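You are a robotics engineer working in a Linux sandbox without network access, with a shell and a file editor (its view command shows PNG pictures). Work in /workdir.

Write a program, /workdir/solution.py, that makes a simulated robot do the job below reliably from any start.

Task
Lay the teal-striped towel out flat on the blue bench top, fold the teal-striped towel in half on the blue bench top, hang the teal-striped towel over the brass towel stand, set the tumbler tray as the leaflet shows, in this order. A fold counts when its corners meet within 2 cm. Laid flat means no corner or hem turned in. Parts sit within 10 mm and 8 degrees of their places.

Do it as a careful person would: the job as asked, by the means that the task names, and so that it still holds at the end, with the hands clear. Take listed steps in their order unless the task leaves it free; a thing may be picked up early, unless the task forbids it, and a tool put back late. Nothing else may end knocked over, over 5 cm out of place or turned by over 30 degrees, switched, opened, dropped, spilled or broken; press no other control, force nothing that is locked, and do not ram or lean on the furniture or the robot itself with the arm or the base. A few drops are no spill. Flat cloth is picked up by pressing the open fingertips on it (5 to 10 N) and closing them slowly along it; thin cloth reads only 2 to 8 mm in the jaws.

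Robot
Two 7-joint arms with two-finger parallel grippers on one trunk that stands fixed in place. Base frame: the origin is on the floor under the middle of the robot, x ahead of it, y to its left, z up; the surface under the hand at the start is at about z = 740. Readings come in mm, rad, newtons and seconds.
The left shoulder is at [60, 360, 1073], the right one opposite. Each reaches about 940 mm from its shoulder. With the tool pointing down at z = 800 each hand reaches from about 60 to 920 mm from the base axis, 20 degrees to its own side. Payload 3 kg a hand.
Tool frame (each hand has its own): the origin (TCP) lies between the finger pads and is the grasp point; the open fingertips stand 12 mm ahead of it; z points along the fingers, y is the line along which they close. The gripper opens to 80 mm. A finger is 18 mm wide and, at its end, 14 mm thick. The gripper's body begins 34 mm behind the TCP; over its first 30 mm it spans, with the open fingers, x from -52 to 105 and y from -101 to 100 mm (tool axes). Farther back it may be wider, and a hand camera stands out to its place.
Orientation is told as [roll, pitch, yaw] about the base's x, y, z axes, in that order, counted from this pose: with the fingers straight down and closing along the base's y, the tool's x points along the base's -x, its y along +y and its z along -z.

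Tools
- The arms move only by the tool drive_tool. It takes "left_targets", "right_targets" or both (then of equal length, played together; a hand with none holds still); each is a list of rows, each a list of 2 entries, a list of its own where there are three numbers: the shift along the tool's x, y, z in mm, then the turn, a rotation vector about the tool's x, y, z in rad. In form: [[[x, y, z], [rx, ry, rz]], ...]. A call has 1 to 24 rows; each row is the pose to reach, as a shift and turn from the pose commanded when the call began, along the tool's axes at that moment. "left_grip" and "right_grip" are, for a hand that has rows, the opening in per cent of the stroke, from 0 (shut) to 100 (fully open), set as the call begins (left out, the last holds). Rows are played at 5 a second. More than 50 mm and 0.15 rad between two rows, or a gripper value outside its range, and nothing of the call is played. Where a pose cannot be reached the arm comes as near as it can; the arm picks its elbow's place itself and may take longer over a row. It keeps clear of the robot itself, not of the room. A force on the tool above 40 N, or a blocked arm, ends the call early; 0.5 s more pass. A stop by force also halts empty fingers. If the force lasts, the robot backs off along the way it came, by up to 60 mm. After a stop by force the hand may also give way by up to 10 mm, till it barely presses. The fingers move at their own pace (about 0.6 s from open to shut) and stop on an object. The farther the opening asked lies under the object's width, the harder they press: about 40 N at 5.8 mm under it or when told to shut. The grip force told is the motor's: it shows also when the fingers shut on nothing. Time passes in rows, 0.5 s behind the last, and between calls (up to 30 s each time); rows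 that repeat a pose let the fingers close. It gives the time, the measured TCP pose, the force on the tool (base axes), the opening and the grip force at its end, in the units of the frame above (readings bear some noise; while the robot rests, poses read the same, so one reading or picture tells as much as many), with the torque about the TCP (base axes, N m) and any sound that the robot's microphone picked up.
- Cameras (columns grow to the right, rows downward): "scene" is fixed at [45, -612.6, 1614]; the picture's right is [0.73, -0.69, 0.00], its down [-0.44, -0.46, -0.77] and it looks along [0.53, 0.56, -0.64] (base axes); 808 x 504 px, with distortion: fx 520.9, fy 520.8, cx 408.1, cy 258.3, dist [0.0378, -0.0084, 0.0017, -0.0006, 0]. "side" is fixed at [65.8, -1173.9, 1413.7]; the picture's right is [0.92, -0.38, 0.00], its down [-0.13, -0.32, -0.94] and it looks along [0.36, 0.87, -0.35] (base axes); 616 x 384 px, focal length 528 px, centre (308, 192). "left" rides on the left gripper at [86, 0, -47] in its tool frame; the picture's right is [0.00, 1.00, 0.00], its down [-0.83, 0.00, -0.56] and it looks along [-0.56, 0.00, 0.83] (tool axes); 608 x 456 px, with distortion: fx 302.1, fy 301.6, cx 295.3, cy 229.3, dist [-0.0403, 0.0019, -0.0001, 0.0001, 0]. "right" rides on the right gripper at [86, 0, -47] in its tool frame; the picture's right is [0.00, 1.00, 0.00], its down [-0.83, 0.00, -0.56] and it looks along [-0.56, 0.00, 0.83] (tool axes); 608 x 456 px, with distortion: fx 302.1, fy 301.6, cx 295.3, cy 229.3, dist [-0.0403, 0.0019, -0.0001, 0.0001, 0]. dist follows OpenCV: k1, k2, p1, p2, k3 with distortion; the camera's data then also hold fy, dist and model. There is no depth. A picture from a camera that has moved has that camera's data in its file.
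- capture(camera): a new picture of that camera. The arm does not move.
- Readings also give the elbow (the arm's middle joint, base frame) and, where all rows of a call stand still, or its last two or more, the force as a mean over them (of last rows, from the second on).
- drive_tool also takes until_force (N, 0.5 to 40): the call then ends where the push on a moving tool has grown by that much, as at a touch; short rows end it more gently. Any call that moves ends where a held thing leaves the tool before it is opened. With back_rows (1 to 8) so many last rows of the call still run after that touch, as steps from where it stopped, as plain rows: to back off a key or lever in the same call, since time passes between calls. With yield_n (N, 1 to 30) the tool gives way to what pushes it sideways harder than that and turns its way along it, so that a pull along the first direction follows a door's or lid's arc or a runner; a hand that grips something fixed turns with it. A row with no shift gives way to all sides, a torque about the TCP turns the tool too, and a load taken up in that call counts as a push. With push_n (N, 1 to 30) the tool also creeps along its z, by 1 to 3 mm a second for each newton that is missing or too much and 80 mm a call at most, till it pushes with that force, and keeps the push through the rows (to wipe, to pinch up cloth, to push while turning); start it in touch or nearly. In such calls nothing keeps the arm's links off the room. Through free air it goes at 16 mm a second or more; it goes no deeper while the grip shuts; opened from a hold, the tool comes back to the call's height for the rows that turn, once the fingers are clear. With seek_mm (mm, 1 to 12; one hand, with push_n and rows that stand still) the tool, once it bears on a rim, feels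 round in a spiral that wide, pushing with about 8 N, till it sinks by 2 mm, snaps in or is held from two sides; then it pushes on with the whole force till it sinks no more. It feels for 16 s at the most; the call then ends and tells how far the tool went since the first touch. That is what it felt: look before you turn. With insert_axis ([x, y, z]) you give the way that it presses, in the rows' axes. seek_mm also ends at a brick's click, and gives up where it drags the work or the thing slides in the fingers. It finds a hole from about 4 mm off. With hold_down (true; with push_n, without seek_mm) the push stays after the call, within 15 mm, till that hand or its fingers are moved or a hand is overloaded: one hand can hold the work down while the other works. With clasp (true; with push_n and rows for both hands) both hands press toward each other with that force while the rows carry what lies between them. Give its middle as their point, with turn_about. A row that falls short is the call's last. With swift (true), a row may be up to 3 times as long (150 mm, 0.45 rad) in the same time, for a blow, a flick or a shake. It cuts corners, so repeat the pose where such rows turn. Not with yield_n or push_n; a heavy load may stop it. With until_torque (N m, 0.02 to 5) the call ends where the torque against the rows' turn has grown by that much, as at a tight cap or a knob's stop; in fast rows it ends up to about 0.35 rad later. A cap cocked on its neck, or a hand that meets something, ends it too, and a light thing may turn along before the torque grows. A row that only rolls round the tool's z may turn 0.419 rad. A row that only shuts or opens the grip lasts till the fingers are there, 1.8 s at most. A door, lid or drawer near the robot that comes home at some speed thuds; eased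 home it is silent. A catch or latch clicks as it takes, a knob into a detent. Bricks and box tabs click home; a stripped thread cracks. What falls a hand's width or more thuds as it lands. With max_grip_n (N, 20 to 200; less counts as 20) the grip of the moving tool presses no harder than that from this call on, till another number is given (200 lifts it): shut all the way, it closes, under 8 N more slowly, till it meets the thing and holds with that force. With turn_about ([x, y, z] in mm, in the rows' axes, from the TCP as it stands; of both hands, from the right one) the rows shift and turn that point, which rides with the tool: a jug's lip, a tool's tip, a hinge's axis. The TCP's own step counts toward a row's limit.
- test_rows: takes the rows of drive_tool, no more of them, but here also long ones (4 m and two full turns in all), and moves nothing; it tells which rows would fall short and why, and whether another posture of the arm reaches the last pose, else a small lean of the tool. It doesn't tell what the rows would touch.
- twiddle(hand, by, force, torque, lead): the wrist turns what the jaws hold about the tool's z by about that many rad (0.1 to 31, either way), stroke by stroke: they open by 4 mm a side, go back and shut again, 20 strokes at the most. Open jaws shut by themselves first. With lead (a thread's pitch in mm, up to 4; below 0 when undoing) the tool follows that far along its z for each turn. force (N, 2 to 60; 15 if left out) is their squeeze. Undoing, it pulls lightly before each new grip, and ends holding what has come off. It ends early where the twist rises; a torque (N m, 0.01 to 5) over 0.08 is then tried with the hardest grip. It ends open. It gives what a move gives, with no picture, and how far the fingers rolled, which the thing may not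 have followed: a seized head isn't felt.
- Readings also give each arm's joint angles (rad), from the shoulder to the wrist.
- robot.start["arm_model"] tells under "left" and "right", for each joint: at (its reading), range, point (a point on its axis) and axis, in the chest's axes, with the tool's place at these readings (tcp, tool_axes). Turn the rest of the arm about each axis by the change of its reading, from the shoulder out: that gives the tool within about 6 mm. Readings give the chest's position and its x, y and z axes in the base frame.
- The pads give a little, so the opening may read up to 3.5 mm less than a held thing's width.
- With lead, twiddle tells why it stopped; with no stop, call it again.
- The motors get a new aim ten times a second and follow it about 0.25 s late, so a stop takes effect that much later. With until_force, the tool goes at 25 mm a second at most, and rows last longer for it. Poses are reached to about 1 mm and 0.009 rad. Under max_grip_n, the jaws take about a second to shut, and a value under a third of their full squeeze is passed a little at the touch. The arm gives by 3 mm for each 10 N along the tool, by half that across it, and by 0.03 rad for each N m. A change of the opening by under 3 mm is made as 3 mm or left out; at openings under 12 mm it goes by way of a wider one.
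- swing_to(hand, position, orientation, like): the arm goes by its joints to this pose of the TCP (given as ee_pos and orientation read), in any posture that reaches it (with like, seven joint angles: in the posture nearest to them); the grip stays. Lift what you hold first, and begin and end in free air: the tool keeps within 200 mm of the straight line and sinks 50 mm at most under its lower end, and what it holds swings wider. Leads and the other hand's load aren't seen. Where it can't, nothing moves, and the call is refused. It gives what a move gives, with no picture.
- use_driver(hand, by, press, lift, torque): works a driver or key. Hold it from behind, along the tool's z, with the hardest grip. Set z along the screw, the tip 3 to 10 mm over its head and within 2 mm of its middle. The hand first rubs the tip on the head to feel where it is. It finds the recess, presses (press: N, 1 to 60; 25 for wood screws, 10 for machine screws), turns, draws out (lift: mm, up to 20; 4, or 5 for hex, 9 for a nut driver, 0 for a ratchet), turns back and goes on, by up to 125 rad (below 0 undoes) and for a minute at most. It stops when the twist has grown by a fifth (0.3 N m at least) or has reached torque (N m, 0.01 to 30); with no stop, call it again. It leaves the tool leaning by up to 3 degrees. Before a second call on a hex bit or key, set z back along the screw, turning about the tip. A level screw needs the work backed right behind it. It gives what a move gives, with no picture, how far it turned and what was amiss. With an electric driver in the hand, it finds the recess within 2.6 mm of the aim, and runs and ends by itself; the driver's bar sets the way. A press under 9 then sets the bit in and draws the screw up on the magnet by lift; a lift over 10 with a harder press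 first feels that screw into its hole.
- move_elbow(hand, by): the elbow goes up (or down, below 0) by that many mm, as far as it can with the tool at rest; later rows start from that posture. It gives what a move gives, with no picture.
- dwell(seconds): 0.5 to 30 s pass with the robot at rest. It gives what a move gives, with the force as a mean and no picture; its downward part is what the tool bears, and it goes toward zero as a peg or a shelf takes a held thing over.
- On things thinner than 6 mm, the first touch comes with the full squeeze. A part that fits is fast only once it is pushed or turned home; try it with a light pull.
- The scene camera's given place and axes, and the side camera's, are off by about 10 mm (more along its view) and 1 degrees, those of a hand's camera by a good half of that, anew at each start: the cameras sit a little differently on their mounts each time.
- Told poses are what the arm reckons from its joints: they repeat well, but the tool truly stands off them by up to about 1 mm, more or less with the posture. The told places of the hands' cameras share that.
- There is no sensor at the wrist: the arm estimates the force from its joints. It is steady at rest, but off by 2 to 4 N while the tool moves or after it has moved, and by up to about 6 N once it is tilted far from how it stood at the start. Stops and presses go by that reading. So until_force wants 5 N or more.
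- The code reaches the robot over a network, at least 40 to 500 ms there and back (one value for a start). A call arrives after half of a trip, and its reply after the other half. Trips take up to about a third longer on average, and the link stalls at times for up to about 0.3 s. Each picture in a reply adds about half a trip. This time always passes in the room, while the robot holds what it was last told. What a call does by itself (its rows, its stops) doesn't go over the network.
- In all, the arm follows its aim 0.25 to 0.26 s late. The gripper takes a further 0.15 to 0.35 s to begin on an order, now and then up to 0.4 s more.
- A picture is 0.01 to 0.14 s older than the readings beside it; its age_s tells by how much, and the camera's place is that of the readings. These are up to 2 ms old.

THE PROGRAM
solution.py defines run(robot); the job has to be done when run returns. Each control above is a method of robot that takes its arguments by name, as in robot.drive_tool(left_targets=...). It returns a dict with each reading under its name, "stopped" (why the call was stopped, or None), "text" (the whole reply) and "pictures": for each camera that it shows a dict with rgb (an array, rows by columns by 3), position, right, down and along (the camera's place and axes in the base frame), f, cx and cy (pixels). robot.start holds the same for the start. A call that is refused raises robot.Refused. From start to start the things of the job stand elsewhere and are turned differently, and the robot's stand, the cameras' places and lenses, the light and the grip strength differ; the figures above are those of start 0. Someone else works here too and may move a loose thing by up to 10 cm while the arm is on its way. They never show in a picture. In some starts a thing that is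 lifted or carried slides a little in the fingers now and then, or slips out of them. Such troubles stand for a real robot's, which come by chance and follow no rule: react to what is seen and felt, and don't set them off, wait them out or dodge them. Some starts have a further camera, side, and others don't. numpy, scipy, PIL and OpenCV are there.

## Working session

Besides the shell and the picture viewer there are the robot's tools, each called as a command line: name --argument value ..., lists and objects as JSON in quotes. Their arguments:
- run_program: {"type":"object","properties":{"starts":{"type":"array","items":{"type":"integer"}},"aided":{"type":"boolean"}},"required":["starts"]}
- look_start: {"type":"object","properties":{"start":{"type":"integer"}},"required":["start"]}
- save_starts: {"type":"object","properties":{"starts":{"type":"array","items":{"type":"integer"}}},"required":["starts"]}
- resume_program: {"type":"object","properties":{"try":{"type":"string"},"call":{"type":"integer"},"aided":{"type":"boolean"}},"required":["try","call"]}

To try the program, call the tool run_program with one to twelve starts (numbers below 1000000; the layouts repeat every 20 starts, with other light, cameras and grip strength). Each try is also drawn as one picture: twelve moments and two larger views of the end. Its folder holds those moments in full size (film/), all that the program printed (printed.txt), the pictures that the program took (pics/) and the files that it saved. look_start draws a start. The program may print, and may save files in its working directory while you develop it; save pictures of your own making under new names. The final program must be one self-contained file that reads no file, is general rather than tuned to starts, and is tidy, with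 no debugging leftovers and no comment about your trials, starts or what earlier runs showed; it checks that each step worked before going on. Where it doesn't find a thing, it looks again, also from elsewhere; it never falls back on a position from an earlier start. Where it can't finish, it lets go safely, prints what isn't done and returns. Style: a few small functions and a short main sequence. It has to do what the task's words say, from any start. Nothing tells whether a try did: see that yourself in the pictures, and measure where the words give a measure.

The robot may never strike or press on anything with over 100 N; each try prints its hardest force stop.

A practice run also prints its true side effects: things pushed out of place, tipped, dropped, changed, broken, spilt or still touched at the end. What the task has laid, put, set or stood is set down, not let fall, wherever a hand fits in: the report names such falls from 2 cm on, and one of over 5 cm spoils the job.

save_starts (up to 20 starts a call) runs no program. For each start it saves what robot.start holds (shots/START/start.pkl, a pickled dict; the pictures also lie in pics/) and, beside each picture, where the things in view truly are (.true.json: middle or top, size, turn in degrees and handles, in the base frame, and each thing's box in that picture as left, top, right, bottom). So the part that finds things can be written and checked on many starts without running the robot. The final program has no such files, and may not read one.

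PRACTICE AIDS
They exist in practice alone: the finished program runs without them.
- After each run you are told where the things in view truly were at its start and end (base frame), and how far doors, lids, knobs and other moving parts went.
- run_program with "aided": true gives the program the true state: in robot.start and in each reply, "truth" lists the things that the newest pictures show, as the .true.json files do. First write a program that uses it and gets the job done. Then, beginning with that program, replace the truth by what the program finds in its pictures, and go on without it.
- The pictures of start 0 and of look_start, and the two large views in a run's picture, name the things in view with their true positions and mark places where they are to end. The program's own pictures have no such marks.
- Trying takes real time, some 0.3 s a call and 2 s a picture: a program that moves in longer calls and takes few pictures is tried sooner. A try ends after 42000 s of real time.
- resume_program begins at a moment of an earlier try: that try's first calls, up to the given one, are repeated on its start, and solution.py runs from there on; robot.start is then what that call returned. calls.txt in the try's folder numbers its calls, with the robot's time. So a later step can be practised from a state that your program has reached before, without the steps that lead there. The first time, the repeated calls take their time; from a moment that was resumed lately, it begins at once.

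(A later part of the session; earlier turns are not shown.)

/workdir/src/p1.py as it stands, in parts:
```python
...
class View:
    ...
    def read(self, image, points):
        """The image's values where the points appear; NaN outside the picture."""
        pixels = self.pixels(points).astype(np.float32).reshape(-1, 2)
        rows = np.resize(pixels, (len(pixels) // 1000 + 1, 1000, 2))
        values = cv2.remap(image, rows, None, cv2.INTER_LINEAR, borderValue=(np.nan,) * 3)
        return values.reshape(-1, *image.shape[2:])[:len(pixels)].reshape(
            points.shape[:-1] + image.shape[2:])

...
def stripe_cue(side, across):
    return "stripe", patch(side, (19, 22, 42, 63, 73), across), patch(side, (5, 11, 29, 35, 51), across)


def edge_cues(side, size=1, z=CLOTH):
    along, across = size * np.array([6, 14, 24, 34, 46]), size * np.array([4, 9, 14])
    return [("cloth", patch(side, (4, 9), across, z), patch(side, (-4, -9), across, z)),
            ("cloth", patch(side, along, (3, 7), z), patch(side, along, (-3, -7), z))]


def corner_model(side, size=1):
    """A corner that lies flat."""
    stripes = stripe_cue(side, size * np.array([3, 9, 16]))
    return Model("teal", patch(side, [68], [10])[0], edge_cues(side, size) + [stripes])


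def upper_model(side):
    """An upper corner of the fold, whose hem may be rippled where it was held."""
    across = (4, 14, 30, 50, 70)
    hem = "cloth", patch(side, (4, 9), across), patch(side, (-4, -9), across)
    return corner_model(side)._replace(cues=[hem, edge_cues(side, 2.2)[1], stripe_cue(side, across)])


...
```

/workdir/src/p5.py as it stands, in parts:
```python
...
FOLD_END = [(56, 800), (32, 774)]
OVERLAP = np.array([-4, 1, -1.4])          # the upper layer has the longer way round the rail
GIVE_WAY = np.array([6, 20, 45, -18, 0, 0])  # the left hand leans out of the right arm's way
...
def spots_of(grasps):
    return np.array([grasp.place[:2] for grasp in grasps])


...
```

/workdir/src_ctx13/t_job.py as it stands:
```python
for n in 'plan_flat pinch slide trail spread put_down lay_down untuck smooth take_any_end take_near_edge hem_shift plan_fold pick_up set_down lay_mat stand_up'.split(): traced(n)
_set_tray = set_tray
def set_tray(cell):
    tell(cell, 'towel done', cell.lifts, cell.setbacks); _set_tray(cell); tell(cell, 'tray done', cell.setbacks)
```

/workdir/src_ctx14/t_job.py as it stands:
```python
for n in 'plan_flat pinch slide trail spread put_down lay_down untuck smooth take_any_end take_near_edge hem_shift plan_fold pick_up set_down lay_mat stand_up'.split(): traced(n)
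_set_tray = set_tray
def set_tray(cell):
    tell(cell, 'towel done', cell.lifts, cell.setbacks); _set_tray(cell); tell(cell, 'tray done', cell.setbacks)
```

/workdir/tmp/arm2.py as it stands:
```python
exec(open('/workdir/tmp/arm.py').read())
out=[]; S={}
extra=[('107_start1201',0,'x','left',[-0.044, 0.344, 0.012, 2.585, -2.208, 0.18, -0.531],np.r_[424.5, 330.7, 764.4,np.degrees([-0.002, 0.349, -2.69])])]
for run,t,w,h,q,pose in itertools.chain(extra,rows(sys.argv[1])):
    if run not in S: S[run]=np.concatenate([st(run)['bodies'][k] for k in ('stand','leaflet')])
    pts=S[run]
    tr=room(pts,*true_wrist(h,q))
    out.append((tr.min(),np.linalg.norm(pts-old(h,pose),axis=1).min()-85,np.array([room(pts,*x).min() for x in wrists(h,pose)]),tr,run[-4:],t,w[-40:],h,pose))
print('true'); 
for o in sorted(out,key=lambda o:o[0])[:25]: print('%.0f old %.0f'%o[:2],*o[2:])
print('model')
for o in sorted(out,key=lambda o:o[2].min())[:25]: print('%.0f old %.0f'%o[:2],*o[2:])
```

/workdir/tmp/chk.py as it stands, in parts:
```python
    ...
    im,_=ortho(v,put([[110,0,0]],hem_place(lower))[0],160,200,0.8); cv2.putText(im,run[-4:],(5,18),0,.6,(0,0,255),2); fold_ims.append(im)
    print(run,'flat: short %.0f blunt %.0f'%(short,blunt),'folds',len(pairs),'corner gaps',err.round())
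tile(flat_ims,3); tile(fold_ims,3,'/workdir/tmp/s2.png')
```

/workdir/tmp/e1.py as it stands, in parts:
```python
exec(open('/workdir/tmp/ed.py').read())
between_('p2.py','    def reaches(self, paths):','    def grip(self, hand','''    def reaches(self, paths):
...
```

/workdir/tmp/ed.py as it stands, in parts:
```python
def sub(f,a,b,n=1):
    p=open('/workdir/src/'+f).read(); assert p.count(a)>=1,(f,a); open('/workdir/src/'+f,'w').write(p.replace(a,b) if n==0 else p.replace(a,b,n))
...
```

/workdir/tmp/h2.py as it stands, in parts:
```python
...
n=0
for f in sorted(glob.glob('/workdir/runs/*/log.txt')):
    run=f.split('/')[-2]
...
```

View /workdir/tmp/s2.png

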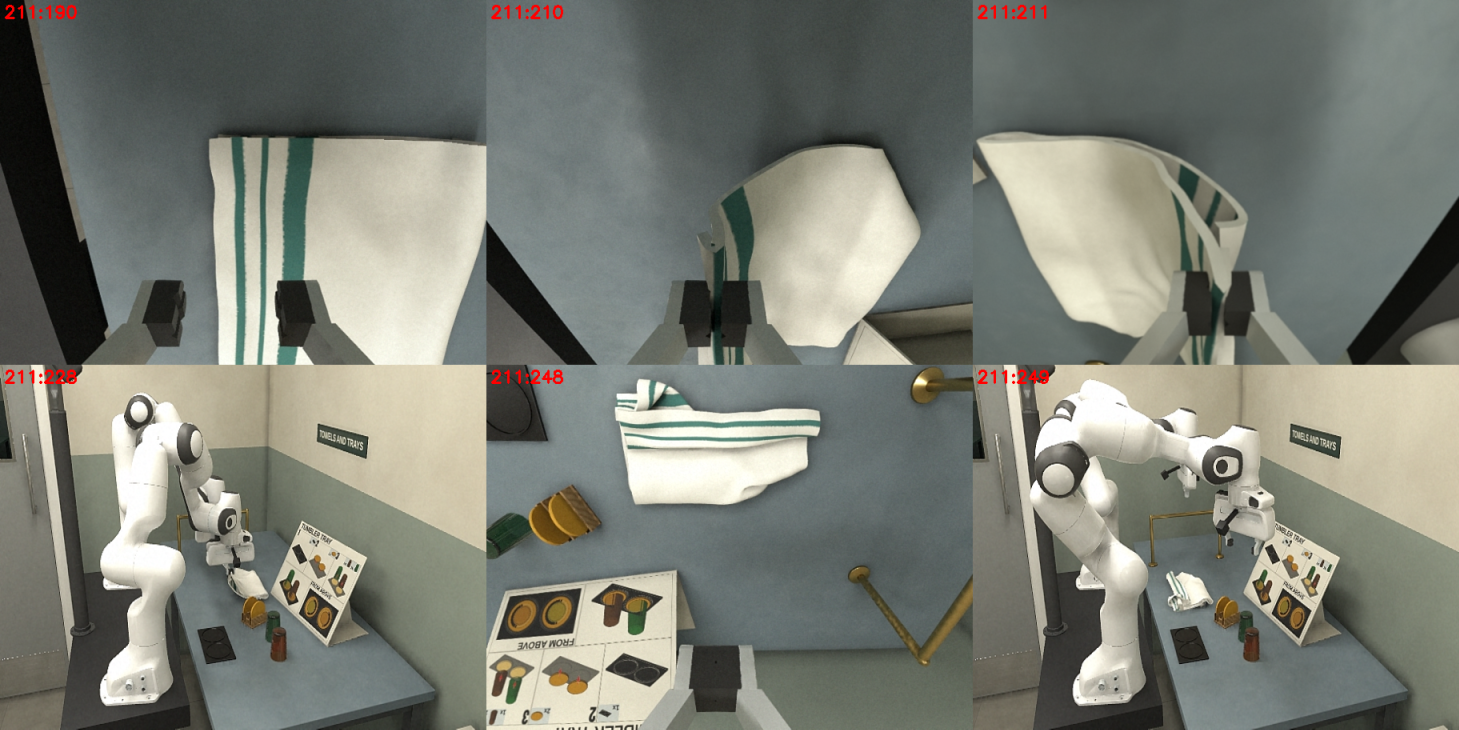

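View /workdir/runs/091_start853/film.png

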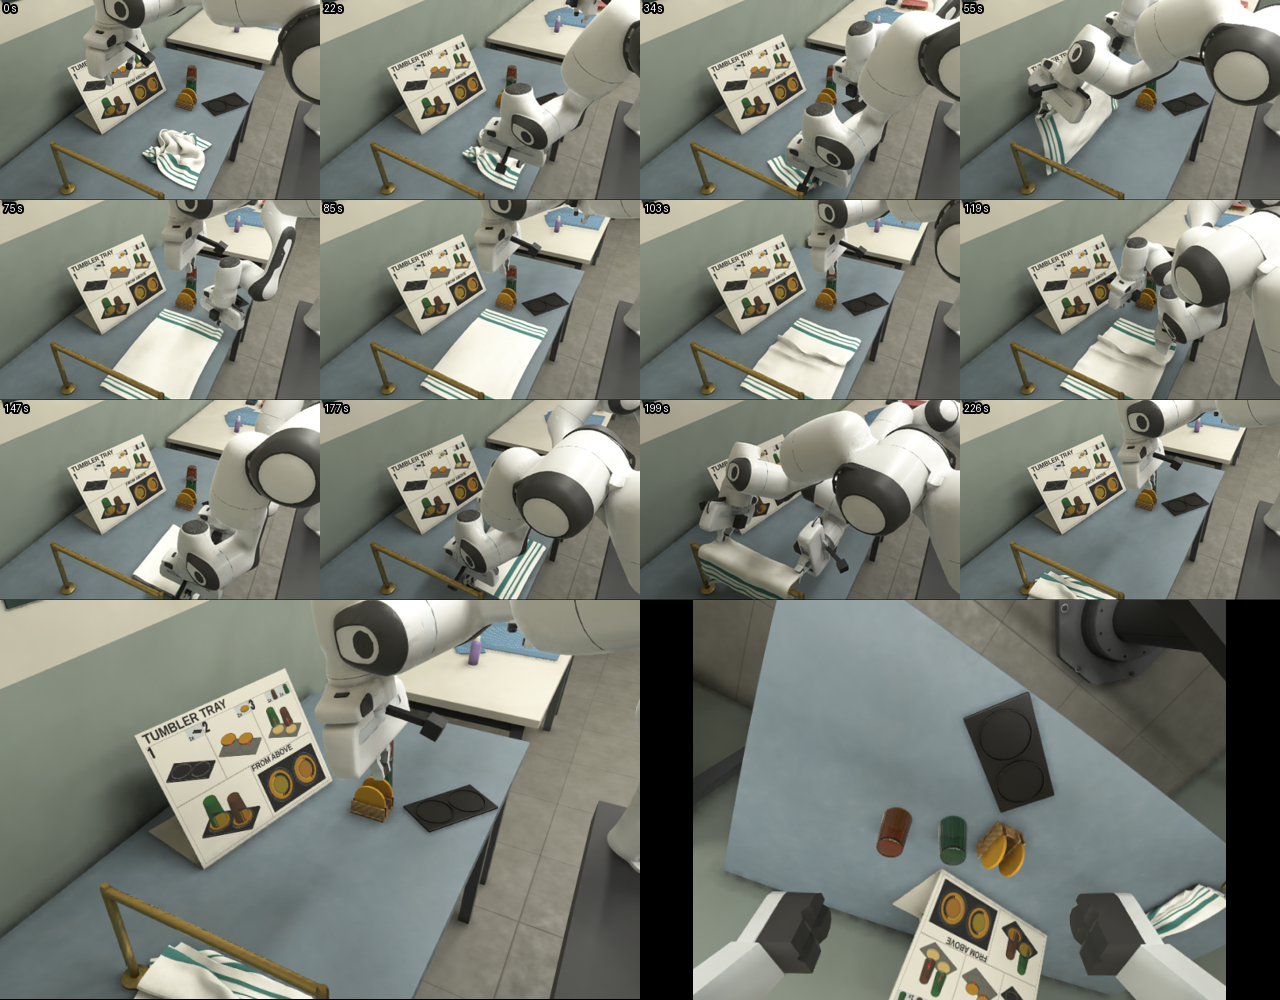

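```bash
cd /workdir && ./make.sh src/dev.py src/t_job.py
```

```text
1878 solution.py
```

run_program --starts '[1300,1301,1302,1303,1305,1306,1307,1309,1310,1311,1312,1319]'

```text
start 1300: the program ran to its end; ended at 585 s after 347 calls; force stops 0; side effects: none; picture: runs/113_start1300/film.png
truly, at the start (base frame, mm): 
truly, at the end (base frame, mm): teal-striped towel middle [516.0, 411.0, 912.0], its own corners [[658.0, 430.0, 854.0], [376.0, 428.0, 857.0], [370.0, 424.0, 842.0], [661.0, 423.0, 845.0]], 13% lying open; blue bench top top [615.0, 20.0, 740.0], turned -90.0 degrees; tumbler tray middle [405.0, -219.0, 744.0], turned -82.0 degrees; round mat middle [410.0, -266.0, 749.0], turned -54.0 degrees; tooth glass middle [401.0, -172.0, 795.0], turned -114.0 degrees; round mat middle [398.0, -175.0, 749.0], turned 115.0 degrees; tooth glass middle [415.0, -264.0, 795.0], turned -63.0 degrees
[174.2] SETBACK stopped in row 4 (right hand): the held thing left the tool; the commanded pose is now the measured one flat_step>lay_anew>spread>carry>move
[397.5] towel done ['corners', 'edge'] 1
[577.4] tray done 1
The job is done.

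start 1301: the program ran to its end; ended at 461 s after 283 calls; force stops 0; side effects: none; picture: runs/113_start1301/film.png
truly, at the start (base frame, mm): 
truly, at the end (base frame, mm): teal-striped towel middle [609.0, 411.0, 913.0], its own corners [[756.0, 431.0, 861.0], [468.0, 425.0, 870.0], [462.0, 421.0, 851.0], [754.0, 424.0, 851.0]], 14% lying open; blue bench top top [715.0, 20.0, 740.0], turned -90.0 degrees; tumbler tray middle [479.0, -163.0, 744.0], turned 85.0 degrees; round mat middle [474.0, -211.0, 749.0], turned 116.0 degrees; tooth glass middle [485.0, -113.0, 795.0], turned -71.0 degrees; round mat middle [484.0, -116.0, 749.0], turned 116.0 degrees; tooth glass middle [475.0, -207.0, 795.0], turned -68.0 degrees
[305.0] towel done ['corners'] 0
[453.4] tray done 0
The job is done.

start 1302: the program ran to its end; ended at 487 s after 268 calls; force stops 0; side effects: none; picture: runs/113_start1302/film.png
truly, at the start (base frame, mm): 
truly, at the end (base frame, mm): teal-striped towel middle [564.0, 360.0, 913.0], its own corners [[710.0, 382.0, 863.0], [418.0, 379.0, 872.0], [416.0, 376.0, 857.0], [709.0, 376.0, 854.0]], 13% lying open; blue bench top top [665.0, -30.0, 740.0], turned -90.0 degrees; tumbler tray middle [426.0, -336.0, 744.0], turned 80.0 degrees; round mat middle [417.0, -383.0, 749.0], turned 118.0 degrees; tooth glass middle [434.0, -289.0, 795.0], turned -54.0 degrees; round mat middle [432.0, -288.0, 749.0], turned -57.0 degrees; tooth glass middle [418.0, -381.0, 795.0], turned -50.0 degrees
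[263.8] towel done ['corners'] 0
[362.8] SETBACK stopped in row 4 (right hand): the held thing left the tool; the commanded pose is now the measured one glass_step>set_down>go>move
[479.6] tray done 1
The job is done.

start 1303: the program ran to its end; ended at 369 s after 270 calls; force stops 0; side effects: none; picture: runs/113_start1303/film.png
truly, at the start (base frame, mm): teal-striped towel middle [614.0, 87.0, 760.0], its own corners [[484.0, 23.0, 743.0], [598.0, 62.0, 743.0], [721.0, 75.0, 762.0], [536.0, 245.0, 744.0]], 33% lying open; blue bench top top [815.0, 20.0, 740.0], turned -90.0 degrees; tumbler tray middle [548.0, -314.0, 744.0], turned 85.0 degrees; round mat middle [838.0, -199.0, 784.0], turned -18.0 degrees; tooth glass middle [678.0, -288.0, 783.0], turned -87.0 degrees; round mat middle [824.0, -241.0, 784.0], turned -18.0 degrees; tooth glass middle [719.0, -385.0, 783.0], turned -122.0 degrees
truly, at the end (base frame, mm): teal-striped towel middle [698.0, 410.0, 913.0], its own corners [[843.0, 432.0, 863.0], [551.0, 428.0, 874.0], [552.0, 425.0, 854.0], [842.0, 430.0, 853.0]], 13% lying open; blue bench top top [815.0, 20.0, 740.0], turned -90.0 degrees; tumbler tray middle [548.0, -314.0, 744.0], turned 85.0 degrees; round mat middle [546.0, -362.0, 749.0], turned 115.0 degrees; tooth glass middle [553.0, -265.0, 795.0], turned -101.0 degrees; round mat middle [552.0, -268.0, 749.0], turned 117.0 degrees; tooth glass middle [545.0, -359.0, 795.0], turned -123.0 degrees
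[243.8] towel done ['corners'] 0
[362.9] tray done 0
The job is done.

start 1305: the program ran to its end; ended at 411 s after 273 calls; force stops 0; side effects: none; picture: runs/113_start1305/film.png
truly, at the start (base frame, mm): 
truly, at the end (base frame, mm): teal-striped towel middle [458.0, 261.0, 913.0], its own corners [[603.0, 282.0, 859.0], [315.0, 277.0, 866.0], [311.0, 274.0, 850.0], [603.0, 275.0, 851.0]], 14% lying open; blue bench top top [565.0, -130.0, 740.0], turned -90.0 degrees; tumbler tray middle [319.0, -377.0, 744.0], turned -95.0 degrees; round mat middle [317.0, -426.0, 749.0], turned 130.0 degrees; tooth glass middle [327.0, -329.0, 795.0], turned -65.0 degrees; round mat middle [323.0, -332.0, 749.0], turned 99.0 degrees; tooth glass middle [318.0, -425.0, 795.0], turned -176.0 degrees; coaster rack middle [451.0, -354.0, 757.0], turned -60.0 degrees
[233.1] towel done ['corners'] 0
[401.2] tray done 0
The job is done.

start 1306: the program ran to its end; ended at 393 s after 271 calls; force stops 0; side effects: none; picture: runs/113_start1306/film.png
truly, at the start (base frame, mm): 
truly, at the end (base frame, mm): teal-striped towel middle [460.0, 261.0, 912.0], its own corners [[607.0, 281.0, 859.0], [318.0, 279.0, 856.0], [313.0, 277.0, 843.0], [607.0, 273.0, 848.0]], 13% lying open; blue bench top top [565.0, -130.0, 740.0], turned -90.0 degrees; tumbler tray middle [331.0, -588.0, 744.0], turned 69.0 degrees; round mat middle [315.0, -632.0, 749.0], turned 117.0 degrees; tooth glass middle [349.0, -542.0, 795.0], turned -104.0 degrees; round mat middle [348.0, -545.0, 749.0], turned 116.0 degrees; tooth glass middle [316.0, -630.0, 795.0], turned -69.0 degrees; coaster rack middle [400.0, -347.0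, 757.0], turned -107.0 degrees
[257.9] towel done ['corners'] 0
[387.4] tray done 0
The job is done.

start 1307: the program ran to its end; ended at 406 s after 259 calls; force stops 0; side effects: none; picture: runs/113_start1307/film.png
truly, at the start (base frame, mm): 
truly, at the end (base frame, mm): teal-striped towel middle [510.0, 361.0, 913.0], its own corners [[656.0, 383.0, 861.0], [364.0, 379.0, 866.0], [360.0, 372.0, 851.0], [654.0, 377.0, 850.0]], 14% lying open; blue bench top top [615.0, -30.0, 740.0], turned -90.0 degrees; tumbler tray middle [391.0, -383.0, 744.0], turned 99.0 degrees; round mat middle [398.0, -432.0, 749.0], turned 115.0 degrees; tooth glass middle [385.0, -335.0, 795.0], turned -97.0 degrees; round mat middle [381.0, -335.0, 749.0], turned -56.0 degrees; tooth glass middle [399.0, -427.0, 795.0], turned -95.0 degrees; coaster rack middle [598.0, -273.0, 757.0], turned -69.0 degrees
[257.2] towel done ['corners'] 0
[400.7] tray done 0
The job is done.

start 1309: the program ran to its end; ended at 527 s after 302 calls; force stops 0; side effects: none; picture: runs/113_start1309/film.png
truly, at the start (base frame, mm): 
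truly, at the end (base frame, mm): teal-striped towel middle [454.0, 461.0, 913.0], its own corners [[601.0, 480.0, 861.0], [310.0, 482.0, 856.0], [312.0, 479.0, 846.0], [601.0, 470.0, 854.0]], 13% lying open; blue bench top top [565.0, 70.0, 740.0], turned -90.0 degrees; tumbler tray middle [301.0, -295.0, 744.0], turned -96.0 degrees; round mat middle [297.0, -344.0, 749.0], turned 115.0 degrees; tooth glass middle [307.0, -246.0, 795.0], turned -70.0 degrees; round mat middle [305.0, -247.0, 749.0], turned -57.0 degrees; tooth glass middle [297.0, -343.0, 795.0], turned -119.0 degrees
[295.3] towel done ['corners'] 0
[439.9] SETBACK the fingers missed the brown glass_step>pick_up
[518.6] tray done 1
The job is done.

start 1310: the program ran to its end; ended at 327 s after 246 calls; force stops 0; side effects: none; picture: runs/113_start1310/film.png
truly, at the start (base frame, mm): 
truly, at the end (base frame, mm): teal-striped towel middle [463.0, 260.0, 913.0], its own corners [[606.0, 280.0, 862.0], [316.0, 278.0, 869.0], [314.0, 275.0, 854.0], [606.0, 273.0, 851.0]], 14% lying open; blue bench top top [565.0, -130.0, 740.0], turned -90.0 degrees; tumbler tray middle [309.0, -570.0, 744.0], turned 106.0 degrees; round mat middle [319.0, -610.0, 751.0], turned 116.0 degrees; tooth glass middle [298.0, -521.0, 796.0], turned -78.0 degrees; round mat middle [293.0, -520.0, 751.0], turned 116.0 degrees; tooth glass middle [323.0, -610.0, 796.0], turned -47.0 degrees; coaster rack middle [533.0, -371.0, 757.0], turned -83.0 degrees
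[204.2] towel done ['corners'] 0
[322.0] tray done 0
The job is done.

start 1311: the program ran to its end; ended at 381 s after 257 calls; force stops 0; side effects: none; picture: runs/113_start1311/film.png
truly, at the start (base frame, mm): 
truly, at the end (base frame, mm): teal-striped towel middle [463.0, 461.0, 913.0], its own corners [[605.0, 483.0, 857.0], [314.0, 478.0, 875.0], [313.0, 474.0, 854.0], [607.0, 476.0, 846.0]], 13% lying open; blue bench top top [565.0, 70.0, 740.0], turned -90.0 degrees; tumbler tray middle [305.0, -231.0, 744.0], turned 88.0 degrees; round mat middle [305.0, -278.0, 749.0], turned 117.0 degrees; tooth glass middle [309.0, -183.0, 795.0], turned -86.0 degrees; round mat middle [308.0, -184.0, 749.0], turned 117.0 degrees; tooth glass middle [304.0, -279.0, 795.0], turned -180.0 degrees
[223.1] towel done ['corners'] 0
[375.9] tray done 0
The job is done.

start 1312: the program ran to its end; ended at 616 s after 409 calls; force stops 1, the hardest at 40 N; side effects: none; picture: runs/113_start1312/film.png
truly, at the start (base frame, mm): 
truly, at the end (base frame, mm): teal-striped towel middle [560.0, 461.0, 913.0], its own corners [[711.0, 477.0, 854.0], [419.0, 476.0, 844.0], [420.0, 482.0, 859.0], [709.0, 487.0, 873.0]], 13% lying open; blue bench top top [665.0, 70.0, 740.0], turned -90.0 degrees; tumbler tray middle [406.0, -258.0, 744.0], turned -95.0 degrees; round mat middle [403.0, -307.0, 749.0], turned 116.0 degrees; tooth glass middle [411.0, -211.0, 795.0], turned -112.0 degrees; round mat middle [411.0, -212.0, 749.0], turned 115.0 degrees; tooth glass middle [403.0, -305.0, 795.0], turned -124.0 degrees
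[ 82.3] SETBACK stopped in row 14 (right hand): the held thing left the tool; the commanded pose is now the measured one flat_step>lay_anew>spread>carry>move
[451.1] towel done ['corners', 'diagonal', 'edge'] 1
[609.8] tray done 1
The job is done.

start 1319: the program ran to its end; ended at 371 s after 270 calls; force stops 0; side effects: none; picture: runs/113_start1319/film.png
truly, at the start (base frame, mm): 
truly, at the end (base frame, mm): teal-striped towel middle [465.0, 311.0, 913.0], its own corners [[608.0, 330.0, 857.0], [323.0, 331.0, 861.0], [316.0, 323.0, 848.0], [611.0, 322.0, 845.0]], 13% lying open; blue bench top top [565.0, -80.0, 740.0], turned -90.0 degrees; tumbler tray middle [343.0, -443.0, 744.0], turned -85.0 degrees; round mat middle [350.0, -491.0, 749.0], turned 117.0 degrees; tooth glass middle [342.0, -394.0, 795.0], turned -97.0 degrees; round mat middle [341.0, -397.0, 749.0], turned 100.0 degrees; tooth glass middle [349.0, -487.0, 795.0], turned -61.0 degrees; coaster rack middle [485.0, -308.0, 757.0], turned -91.0 degrees
[221.9] towel done ['corners'] 0
[367.1] tray done 0
The job is done.
```

```bash
cd /workdir && cp solution_final_107.py solution.py; grep -h "fold error\|\] fold \[" runs/111_start1203/log.txt runs/081_start703/log.txt | cut -c1-110; grep -H "fold error" runs/113*/log.txt | sed 's/runs\///; s/\/log.txt//' | cut -c1-100; grep -h -B3 -A3 "passed its limit" runs/113_start1312/log.txt | cut -c1-200; python3 tmp/arm2.py '113_*' | head -12; python3 - <<'E'
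exec(open('/workdir/tmp/ed.py').read())
sub('p1.py','''    return corner_model(side)._replace(cues=[hem, edge_cues(side, 2.2)[1], stripe_cue(side, across)])
''','''    cues = [hem, edge_cues(side, 2.2)[1], stripe_cue(side, across)]
    return corner_model(side)._replace(cues=[(material, on + [0, 0, 6], off + [0, 0, 6]) for material, on, off in cues])
''')
sub('p5.py','OVERLAP = np.array([-4, 1, -1.4])          #','OVERLAP = np.array([-4, -1, -1.4])         #')
sub('../tmp/chk.py',"'corner gaps',err.round())","'corner gaps',err.round(),(spots_of(upper)-spots_of(lower)).ravel().round())")
E
python3 tmp/chk.py '111_start1203'; python3 tmp/chk.py '113_*'
```

```text
[344.7] fold error [ -5.   2. -11.  -3.] [501. 125.  -1.]
[344.7] fold [-11.   6.  -1.] [-8.  0.  5.] gaps 13 9 open 0.51 top 759.0 roll -0 0.0 80.0
[195.2] fold error [-5.  4. -9. -2.] [496. 121.  -1.]
113_start1300:[323.6] fold error [-4. -0. -9. -1.] [320. 119.  -1.]
113_start1301:[232.6] fold error [-4.  3. -5. -3.] [403. 109.   1.]
113_start1302:[187.5] fold error [-4.  6. -9.  2.] [351.  78.  -2.]
113_start1303:[179.7] fold error [ -3.   1. -12.  -2.] [502. 110.   2.]
113_start1305:[173.2] fold error [-2.  1. -9. -2.] [280. -26.  -1.]
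113_start1306:[198.0] fold error [ -6.   8. -14.  -1.] [278. -28.   0.]
113_start1307:[188.3] fold error [ -3.   2. -11.  -3.] [298.  70.  -1.]
113_start1309:[217.2] fold error [ -9.  -0. -14.  -3.] [325. 184.  -1.]
113_start1310:[147.5] fold error [ -6.   1. -12.  -3.] [308. -49.  -2.]
113_start1311:[156.2] fold error [ -2.   2. -10.  -1.] [317. 168.  -1.]
113_start1312:[389.6] fold error [-1.  7. -9.  2.] [341. 177.   1.]
113_start1319:[164.0] fold error [-6.  3. -6.  1.] [287.  23.  -2.]
    locate striped [446.  39.  90.] 150 -> [508.1  79.9 101.1] 1.00
    locate striped [508.  80. 101.] 30 -> [500.5  78.7 101.5] 1.00
[154.6] touch 4.0 [ 0. -0.]
    [157.1] stop/sound: stopped in row 1 (right hand): the force on the tool passed its limit at 40 N (the readings are from after the stop); the commanded pose is now the measured one []
[158.5] pinch right  L [446. 310. 840.  -0.   0. -90.] 5.4 R [501.  80. 755.   0.  -0. 101.] 5.5 cpu 0.1
    [162.4] stop/sound: stopped in row 14 (left hand): the force on the tool changed by as much as was asked; the commanded pose now lies on the row's line, as far along as the tool got []
[164.8] put_down  L [425. 310. 812.   0.   0. -90.] 44.4 R [502.  79. 754.   0.  -0. 101.] 5.5 cpu 0.0
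true
-11 old 76 [125.7 -10.1  -1.7] [-10.5  17.2  83.6 134.8 210.7] 1201 0 x left [ 424.5  330.7  764.4   -0.1   20.  -154.1]
14 old 19 [121.8  42.6  12.2] [ 14.1  56.9 101.6 136.5 203.1] 1305 163.1 fold_step>fold_over>release left [292.3  99.7 774.3   0.1   0.  -93. ]
15 old 14 [115.5  38.6   8.6] [ 14.7  50.9  95.9 132.8 201.1] 1305 161.5 fold_step>fold_over>carry left [313.6  99.6 774.    0.1   0.  -93. ]
18 old 21 [124.7  47.6  15. ] [ 17.8  68.8 111.8 141.8 204.9] 1306 188.1 fold_step>fold_over>release left [286.3  99.1 773.2  -0.2   0.1 -91.2]
19 old 17 [117.8  42.6  11.6] [ 18.8  63.7 107.2 139.1 203.7] 1306 186.4 fold_step>fold_over>carry left [308.2  98.9 773.8  -0.2   0.1 -91.2]
20 old 21 [109.3  46.2   9.4] [ 20.1  58.9  83.3 112.2 175.9] 1306 214.6 hang_step>pinch>close_on>press left [445.   98.9 758.7   0.3  -0.3 -94. ]
20 old 64 [163.9  89.3  15.8] [ 20.2  72.3 113.9 142.5 204.5] 1300 312.3 fold_step>fold_over>release left [329.9 245.2 773.4   0.    0.  -92. ]
20 old 56 [157.5  81.3  16.6] [ 20.3  70.4 111.7 140.1 202.3] 1300 310.6 fold_step>fold_over>carry left [351.7 245.1 773.6   0.    0.  -92.1]
21 old 56 [162.1  65.9  15.7] [ 20.7  62.8 110.2 145.  210.8] 1311 145.9 fold_step>fold_over>release left [328.7 295.  774.8  -0.2   0.2 -92.6]
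23 old 24 [107.8  50.   12.4] [ 23.4  66.1  87.4 111.9 173.5] 1306 211.2 hang_step>pinch>close_on>touch_down left [471.   98.6 759.9  -0.2  -0.2 -93.7]
24 old 23 [110.   48.9  11.7] [ 23.8  65.5  88.2 114.  175.6] 1305 190.1 hang_step>pinch>close_on>press left [455.5  95.8 758.3   0.2  -0.2 -94. ]
111_start1203 flat: short 7 blunt 6 folds 1 corner gaps [ 6. 11.] [ -5.   1. -11.   0.]
113_start1300 flat: short 8 blunt 7 folds 1 corner gaps [5. 8.] [-5. -3. -8.  1.]Traceback (most recent call last):
  File "/workdir/tmp/chk.py", line 9, in <module>
    i=pairs[-1]
      ~~~~~^^^^
IndexError: list index out of range
```

View /workdir/tmp/s2.png

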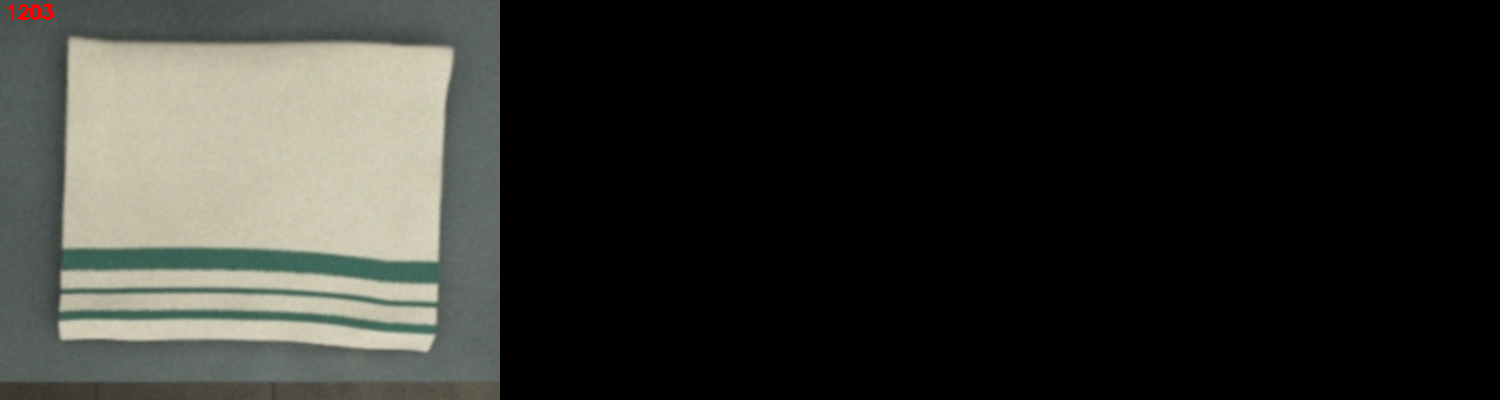

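```bash
cd /workdir && cat make.sh && ./make.sh && wc -l solution.py && python3 -m pyflakes solution.py; awk 'length>120' solution.py | wc -l; grep -n -i -E "debug|dev\b|save|imwrite|open\(|pickle|truth|start [0-9]|trial|run [0-9]" solution.py | head -20; diff solution.py solution_final_107.py | head -200
```

```text
#!/bin/bash
# make.sh [dev tail files...]; without arguments: the final program
cd /workdir
if [ $# = 0 ]; then cat src/p[1-9].py | grep -v '^ *\(DEBUG\|FAILED\|CHECKPOINT\)(' > solution.py; else cat src/p[1-9].py "$@" > solution.py; fi
python3 -m pyflakes solution.py 2>/dev/null; python3 -c "import ast;ast.parse(open('solution.py').read())"; wc -l solution.py
1766 solution.py
1766 solution.py
0
383:        trials = place + steps * shrink
384:        scores = score(views, cues, trials)
385:        place = trials[scores.argmax()]
14d13
< from scipy.spatial.distance import cdist
20d18
< UPPER_ARM, FOREARM = 327, 393
160d157
<         glare = ramp(logs[..., 1], np.log(240), np.log(252)) * ramp(blue, -0.35, -0.25)
169c166
<                 "cloth": np.minimum(white + glare + teal, 1),
---
>                 "cloth": np.minimum(white + teal, 1),
341,342c338
<     cues = [hem, edge_cues(side, 2.2)[1], stripe_cue(side, across)]
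<     return corner_model(side)._replace(cues=[(material, on + [0, 0, 6], off + [0, 0, 6]) for material, on, off in cues])
---
>     return corner_model(side)._replace(cues=[hem, edge_cues(side, 2.2)[1], stripe_cue(side, across)])
466,483d461
< def wrist_spots(hand, poses):
<     """The wrist lies off the hand's axis, toward the forearm. Gives where that is if the forearm
<     comes straight from the shoulder, and where if it comes from a raised elbow."""
<     along = axes_of(poses)[..., 2]
<     wrist = flange = poses[:, :3] - 207 * along
< 
<     def toward(points):
<         across = np.cross(along, np.cross(points - flange, along))
<         return flange + 88 * across / np.linalg.norm(across, axis=1, keepdims=True)
<     for _ in range(4):
<         back = (SHOULDER[hand] - wrist).T
<         span = np.linalg.norm(back, axis=0)
<         bend = np.arccos(np.minimum((span ** 2 + FOREARM ** 2 - UPPER_ARM ** 2) / (2 * FOREARM * span), 1))
<         level, up = FOREARM * unit(np.degrees(np.arcsin(back[2] / span) + bend) + 12)
<         wrist = toward(wrist + np.column_stack([*level * unit(bearing(back)), up]))
<     return toward(SHOULDER[hand]), wrist
< 
< 
539,543c517,522
<         points, boxes, poses = self.obstacles(without), hand_boxes(opening), np.reshape(poses, (-1, 6))
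<         wrists = wrist_spots(hand, poses)
<         least = min(60, cdist(points, np.concatenate(wrists)).min() - 85,
<                     (cdist([SHOULDER[hand]], wrists[0]).min() - 195) / 2)
<         for pose, axes in zip(poses, axes_of(poses)):
---
>         points, boxes, least = self.obstacles(without), hand_boxes(opening), 60
>         for pose in np.reshape(poses, (-1, 6)):
>             axes = axes_of(pose)
>             flange = pose[:3] - 207 * axes[:, 2]
>             inward = np.cross(axes[:, 2], np.cross(SHOULDER[hand] - flange, axes[:, 2]))
>             wrist = flange + 88 * inward / np.linalg.norm(inward)
545c524,526
<             least = box_distance((near @ axes)[:, None], boxes[:, 0], boxes[:, 1]).min(initial=least)
---
>             least = min(least, np.linalg.norm(points - wrist, axis=1).min() - 85,
>                         (np.linalg.norm(SHOULDER[hand] - wrist) - 195) / 2,
>                         box_distance((near @ axes)[:, None], boxes[:, 0], boxes[:, 1]).min(initial=least))
1248,1249c1229
<         corner_stays_under = blunt.max() > BLUNT and cell.touch_ups > 2
<         if not (edge_turned_under or corner_stays_under):
---
>         if not edge_turned_under:
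1264c1244
< OVERLAP = np.array([-4, -1, -1.4])         # the upper layer has the longer way round the rail
---
> OVERLAP = np.array([-4, 1, -1.4])          # the upper layer has the longer way round the rail
1371,1376d1350
< def refold(cell, upper):
<     for hand, grasp in zip(HANDS, upper):
<         pinch(cell, hand, grasp._replace(model=corner_model(-SIDE[hand])))
<     fold_over(cell)
< 
< 
1382c1356,1358
<     return refold(cell, upper)
---
>     for hand, grasp in zip(HANDS, upper):
>         pinch(cell, hand, grasp._replace(model=corner_model(-SIDE[hand])))
>     return fold_over(cell)
1438c1414
<     rolls = (32, 45, 60, 75) if apart(cell.places["stand"], SHOULDER["right"]) < 985 else (75,)
---
>     rolls = (45, 60, 75) if apart(cell.places["stand"], SHOULDER["right"]) < 985 else (75,)
1453,1454c1429
<     on = lattice(range(-100, 101, 20), (-5, 0, 5), [RAIL + 10])
<     off = lattice(range(-120, 121, 20), (-130, -90, 90), [CLOTH])
---
>     on, off = lattice(range(-100, 101, 20), [0], [RAIL + 10]), lattice(range(-120, 121, 20), (-130, -90, 90), [CLOTH])
1458,1467d1432
< def crease_ends(view, hem):
<     """The grasps at the left and right end of the crease; None if it is so crumpled that the
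<     towel would hang out of balance."""
<     along = TOWEL_LENGTH / 2 - CREASE_INSET
<     guesses = put([[along, side * HEM_GAP / 2, hem[2] + 180] for side in (1, -1)], hem)
<     ends = [relocate(view, Grasp(crease_model(side), guess, 90 * side, 66, 26, 6.5), 60)
<             for side, guess in zip((1, -1), guesses)]
<     return ends if min((spots_of(ends) - hem[:2]) @ unit(hem[2])) > along - 18 else None
< 
< 
1471,1477c1436,1439
<     cell.towel = hem_place(upper)
<     ends = crease_ends(view, cell.towel)
<     if not ends:
<         refold(cell, upper)
<         return persist(cell, fold_step, setbacks=3)
<     for hand, grasp in zip(HANDS, ends):
<         pinch(cell, hand, grasp)
---
>     cell.towel = hem = hem_place(upper)
>     for hand, side in SIDE.items():
>         place = put([[TOWEL_LENGTH / 2 - CREASE_INSET, side * HEM_GAP / 2, hem[2] + 180]], hem)[0]
>         pinch(cell, hand, relocate(view, Grasp(crease_model(side), place, 90 * side, 66, 26, 6.5), 40))
1734c1696
<     persist(cell, hang_step, tries=5, setbacks=3)
---
>     persist(cell, hang_step, tries=3)
python3.13: No module named pyflakes
```

```bash
cd /workdir && cat tmp/ut.py | head -30; python3 tmp/ut.py 2>&1 | tail -5; cp -r src src_ctx15; cp solution.py solution_cand_15.py
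```

```text
import glob,re,numpy as np,sys
for f in sorted(glob.glob('runs/*/log.txt')):
    if int(f[5:8])<int(sys.argv[1]): continue
    seq=[];b=None
    for l in open(f):
        m=re.match(r'\[ *([\d.]+)\] (blunt|untuck|smooth|spread|CHECKPOINT flat)(.*)',l)
        if not m: continue
        if m[2]=='blunt': b=np.array(re.search(r'\[(.*?)\]',m[3])[1].split(),float)
        elif m[2]=='untuck' and b is not None: seq.append('U%d:%d'%(b.argmax(),b.max()))
        elif m[2]!='untuck': seq.append({'smooth':'s','spread':'|','CHECKPOINT flat':'OK'}[m[2]])
    if any(s[0]=='U' for s in seq) or int(f[14:-8])%20==1: print(f[5:-8],' '.join(seq))
Traceback (most recent call last):
  File "/workdir/tmp/ut.py", line 3, in <module>
    if int(f[5:8])<int(sys.argv[1]): continue
                       ~~~~~~~~^^^
IndexError: list index out of range
```

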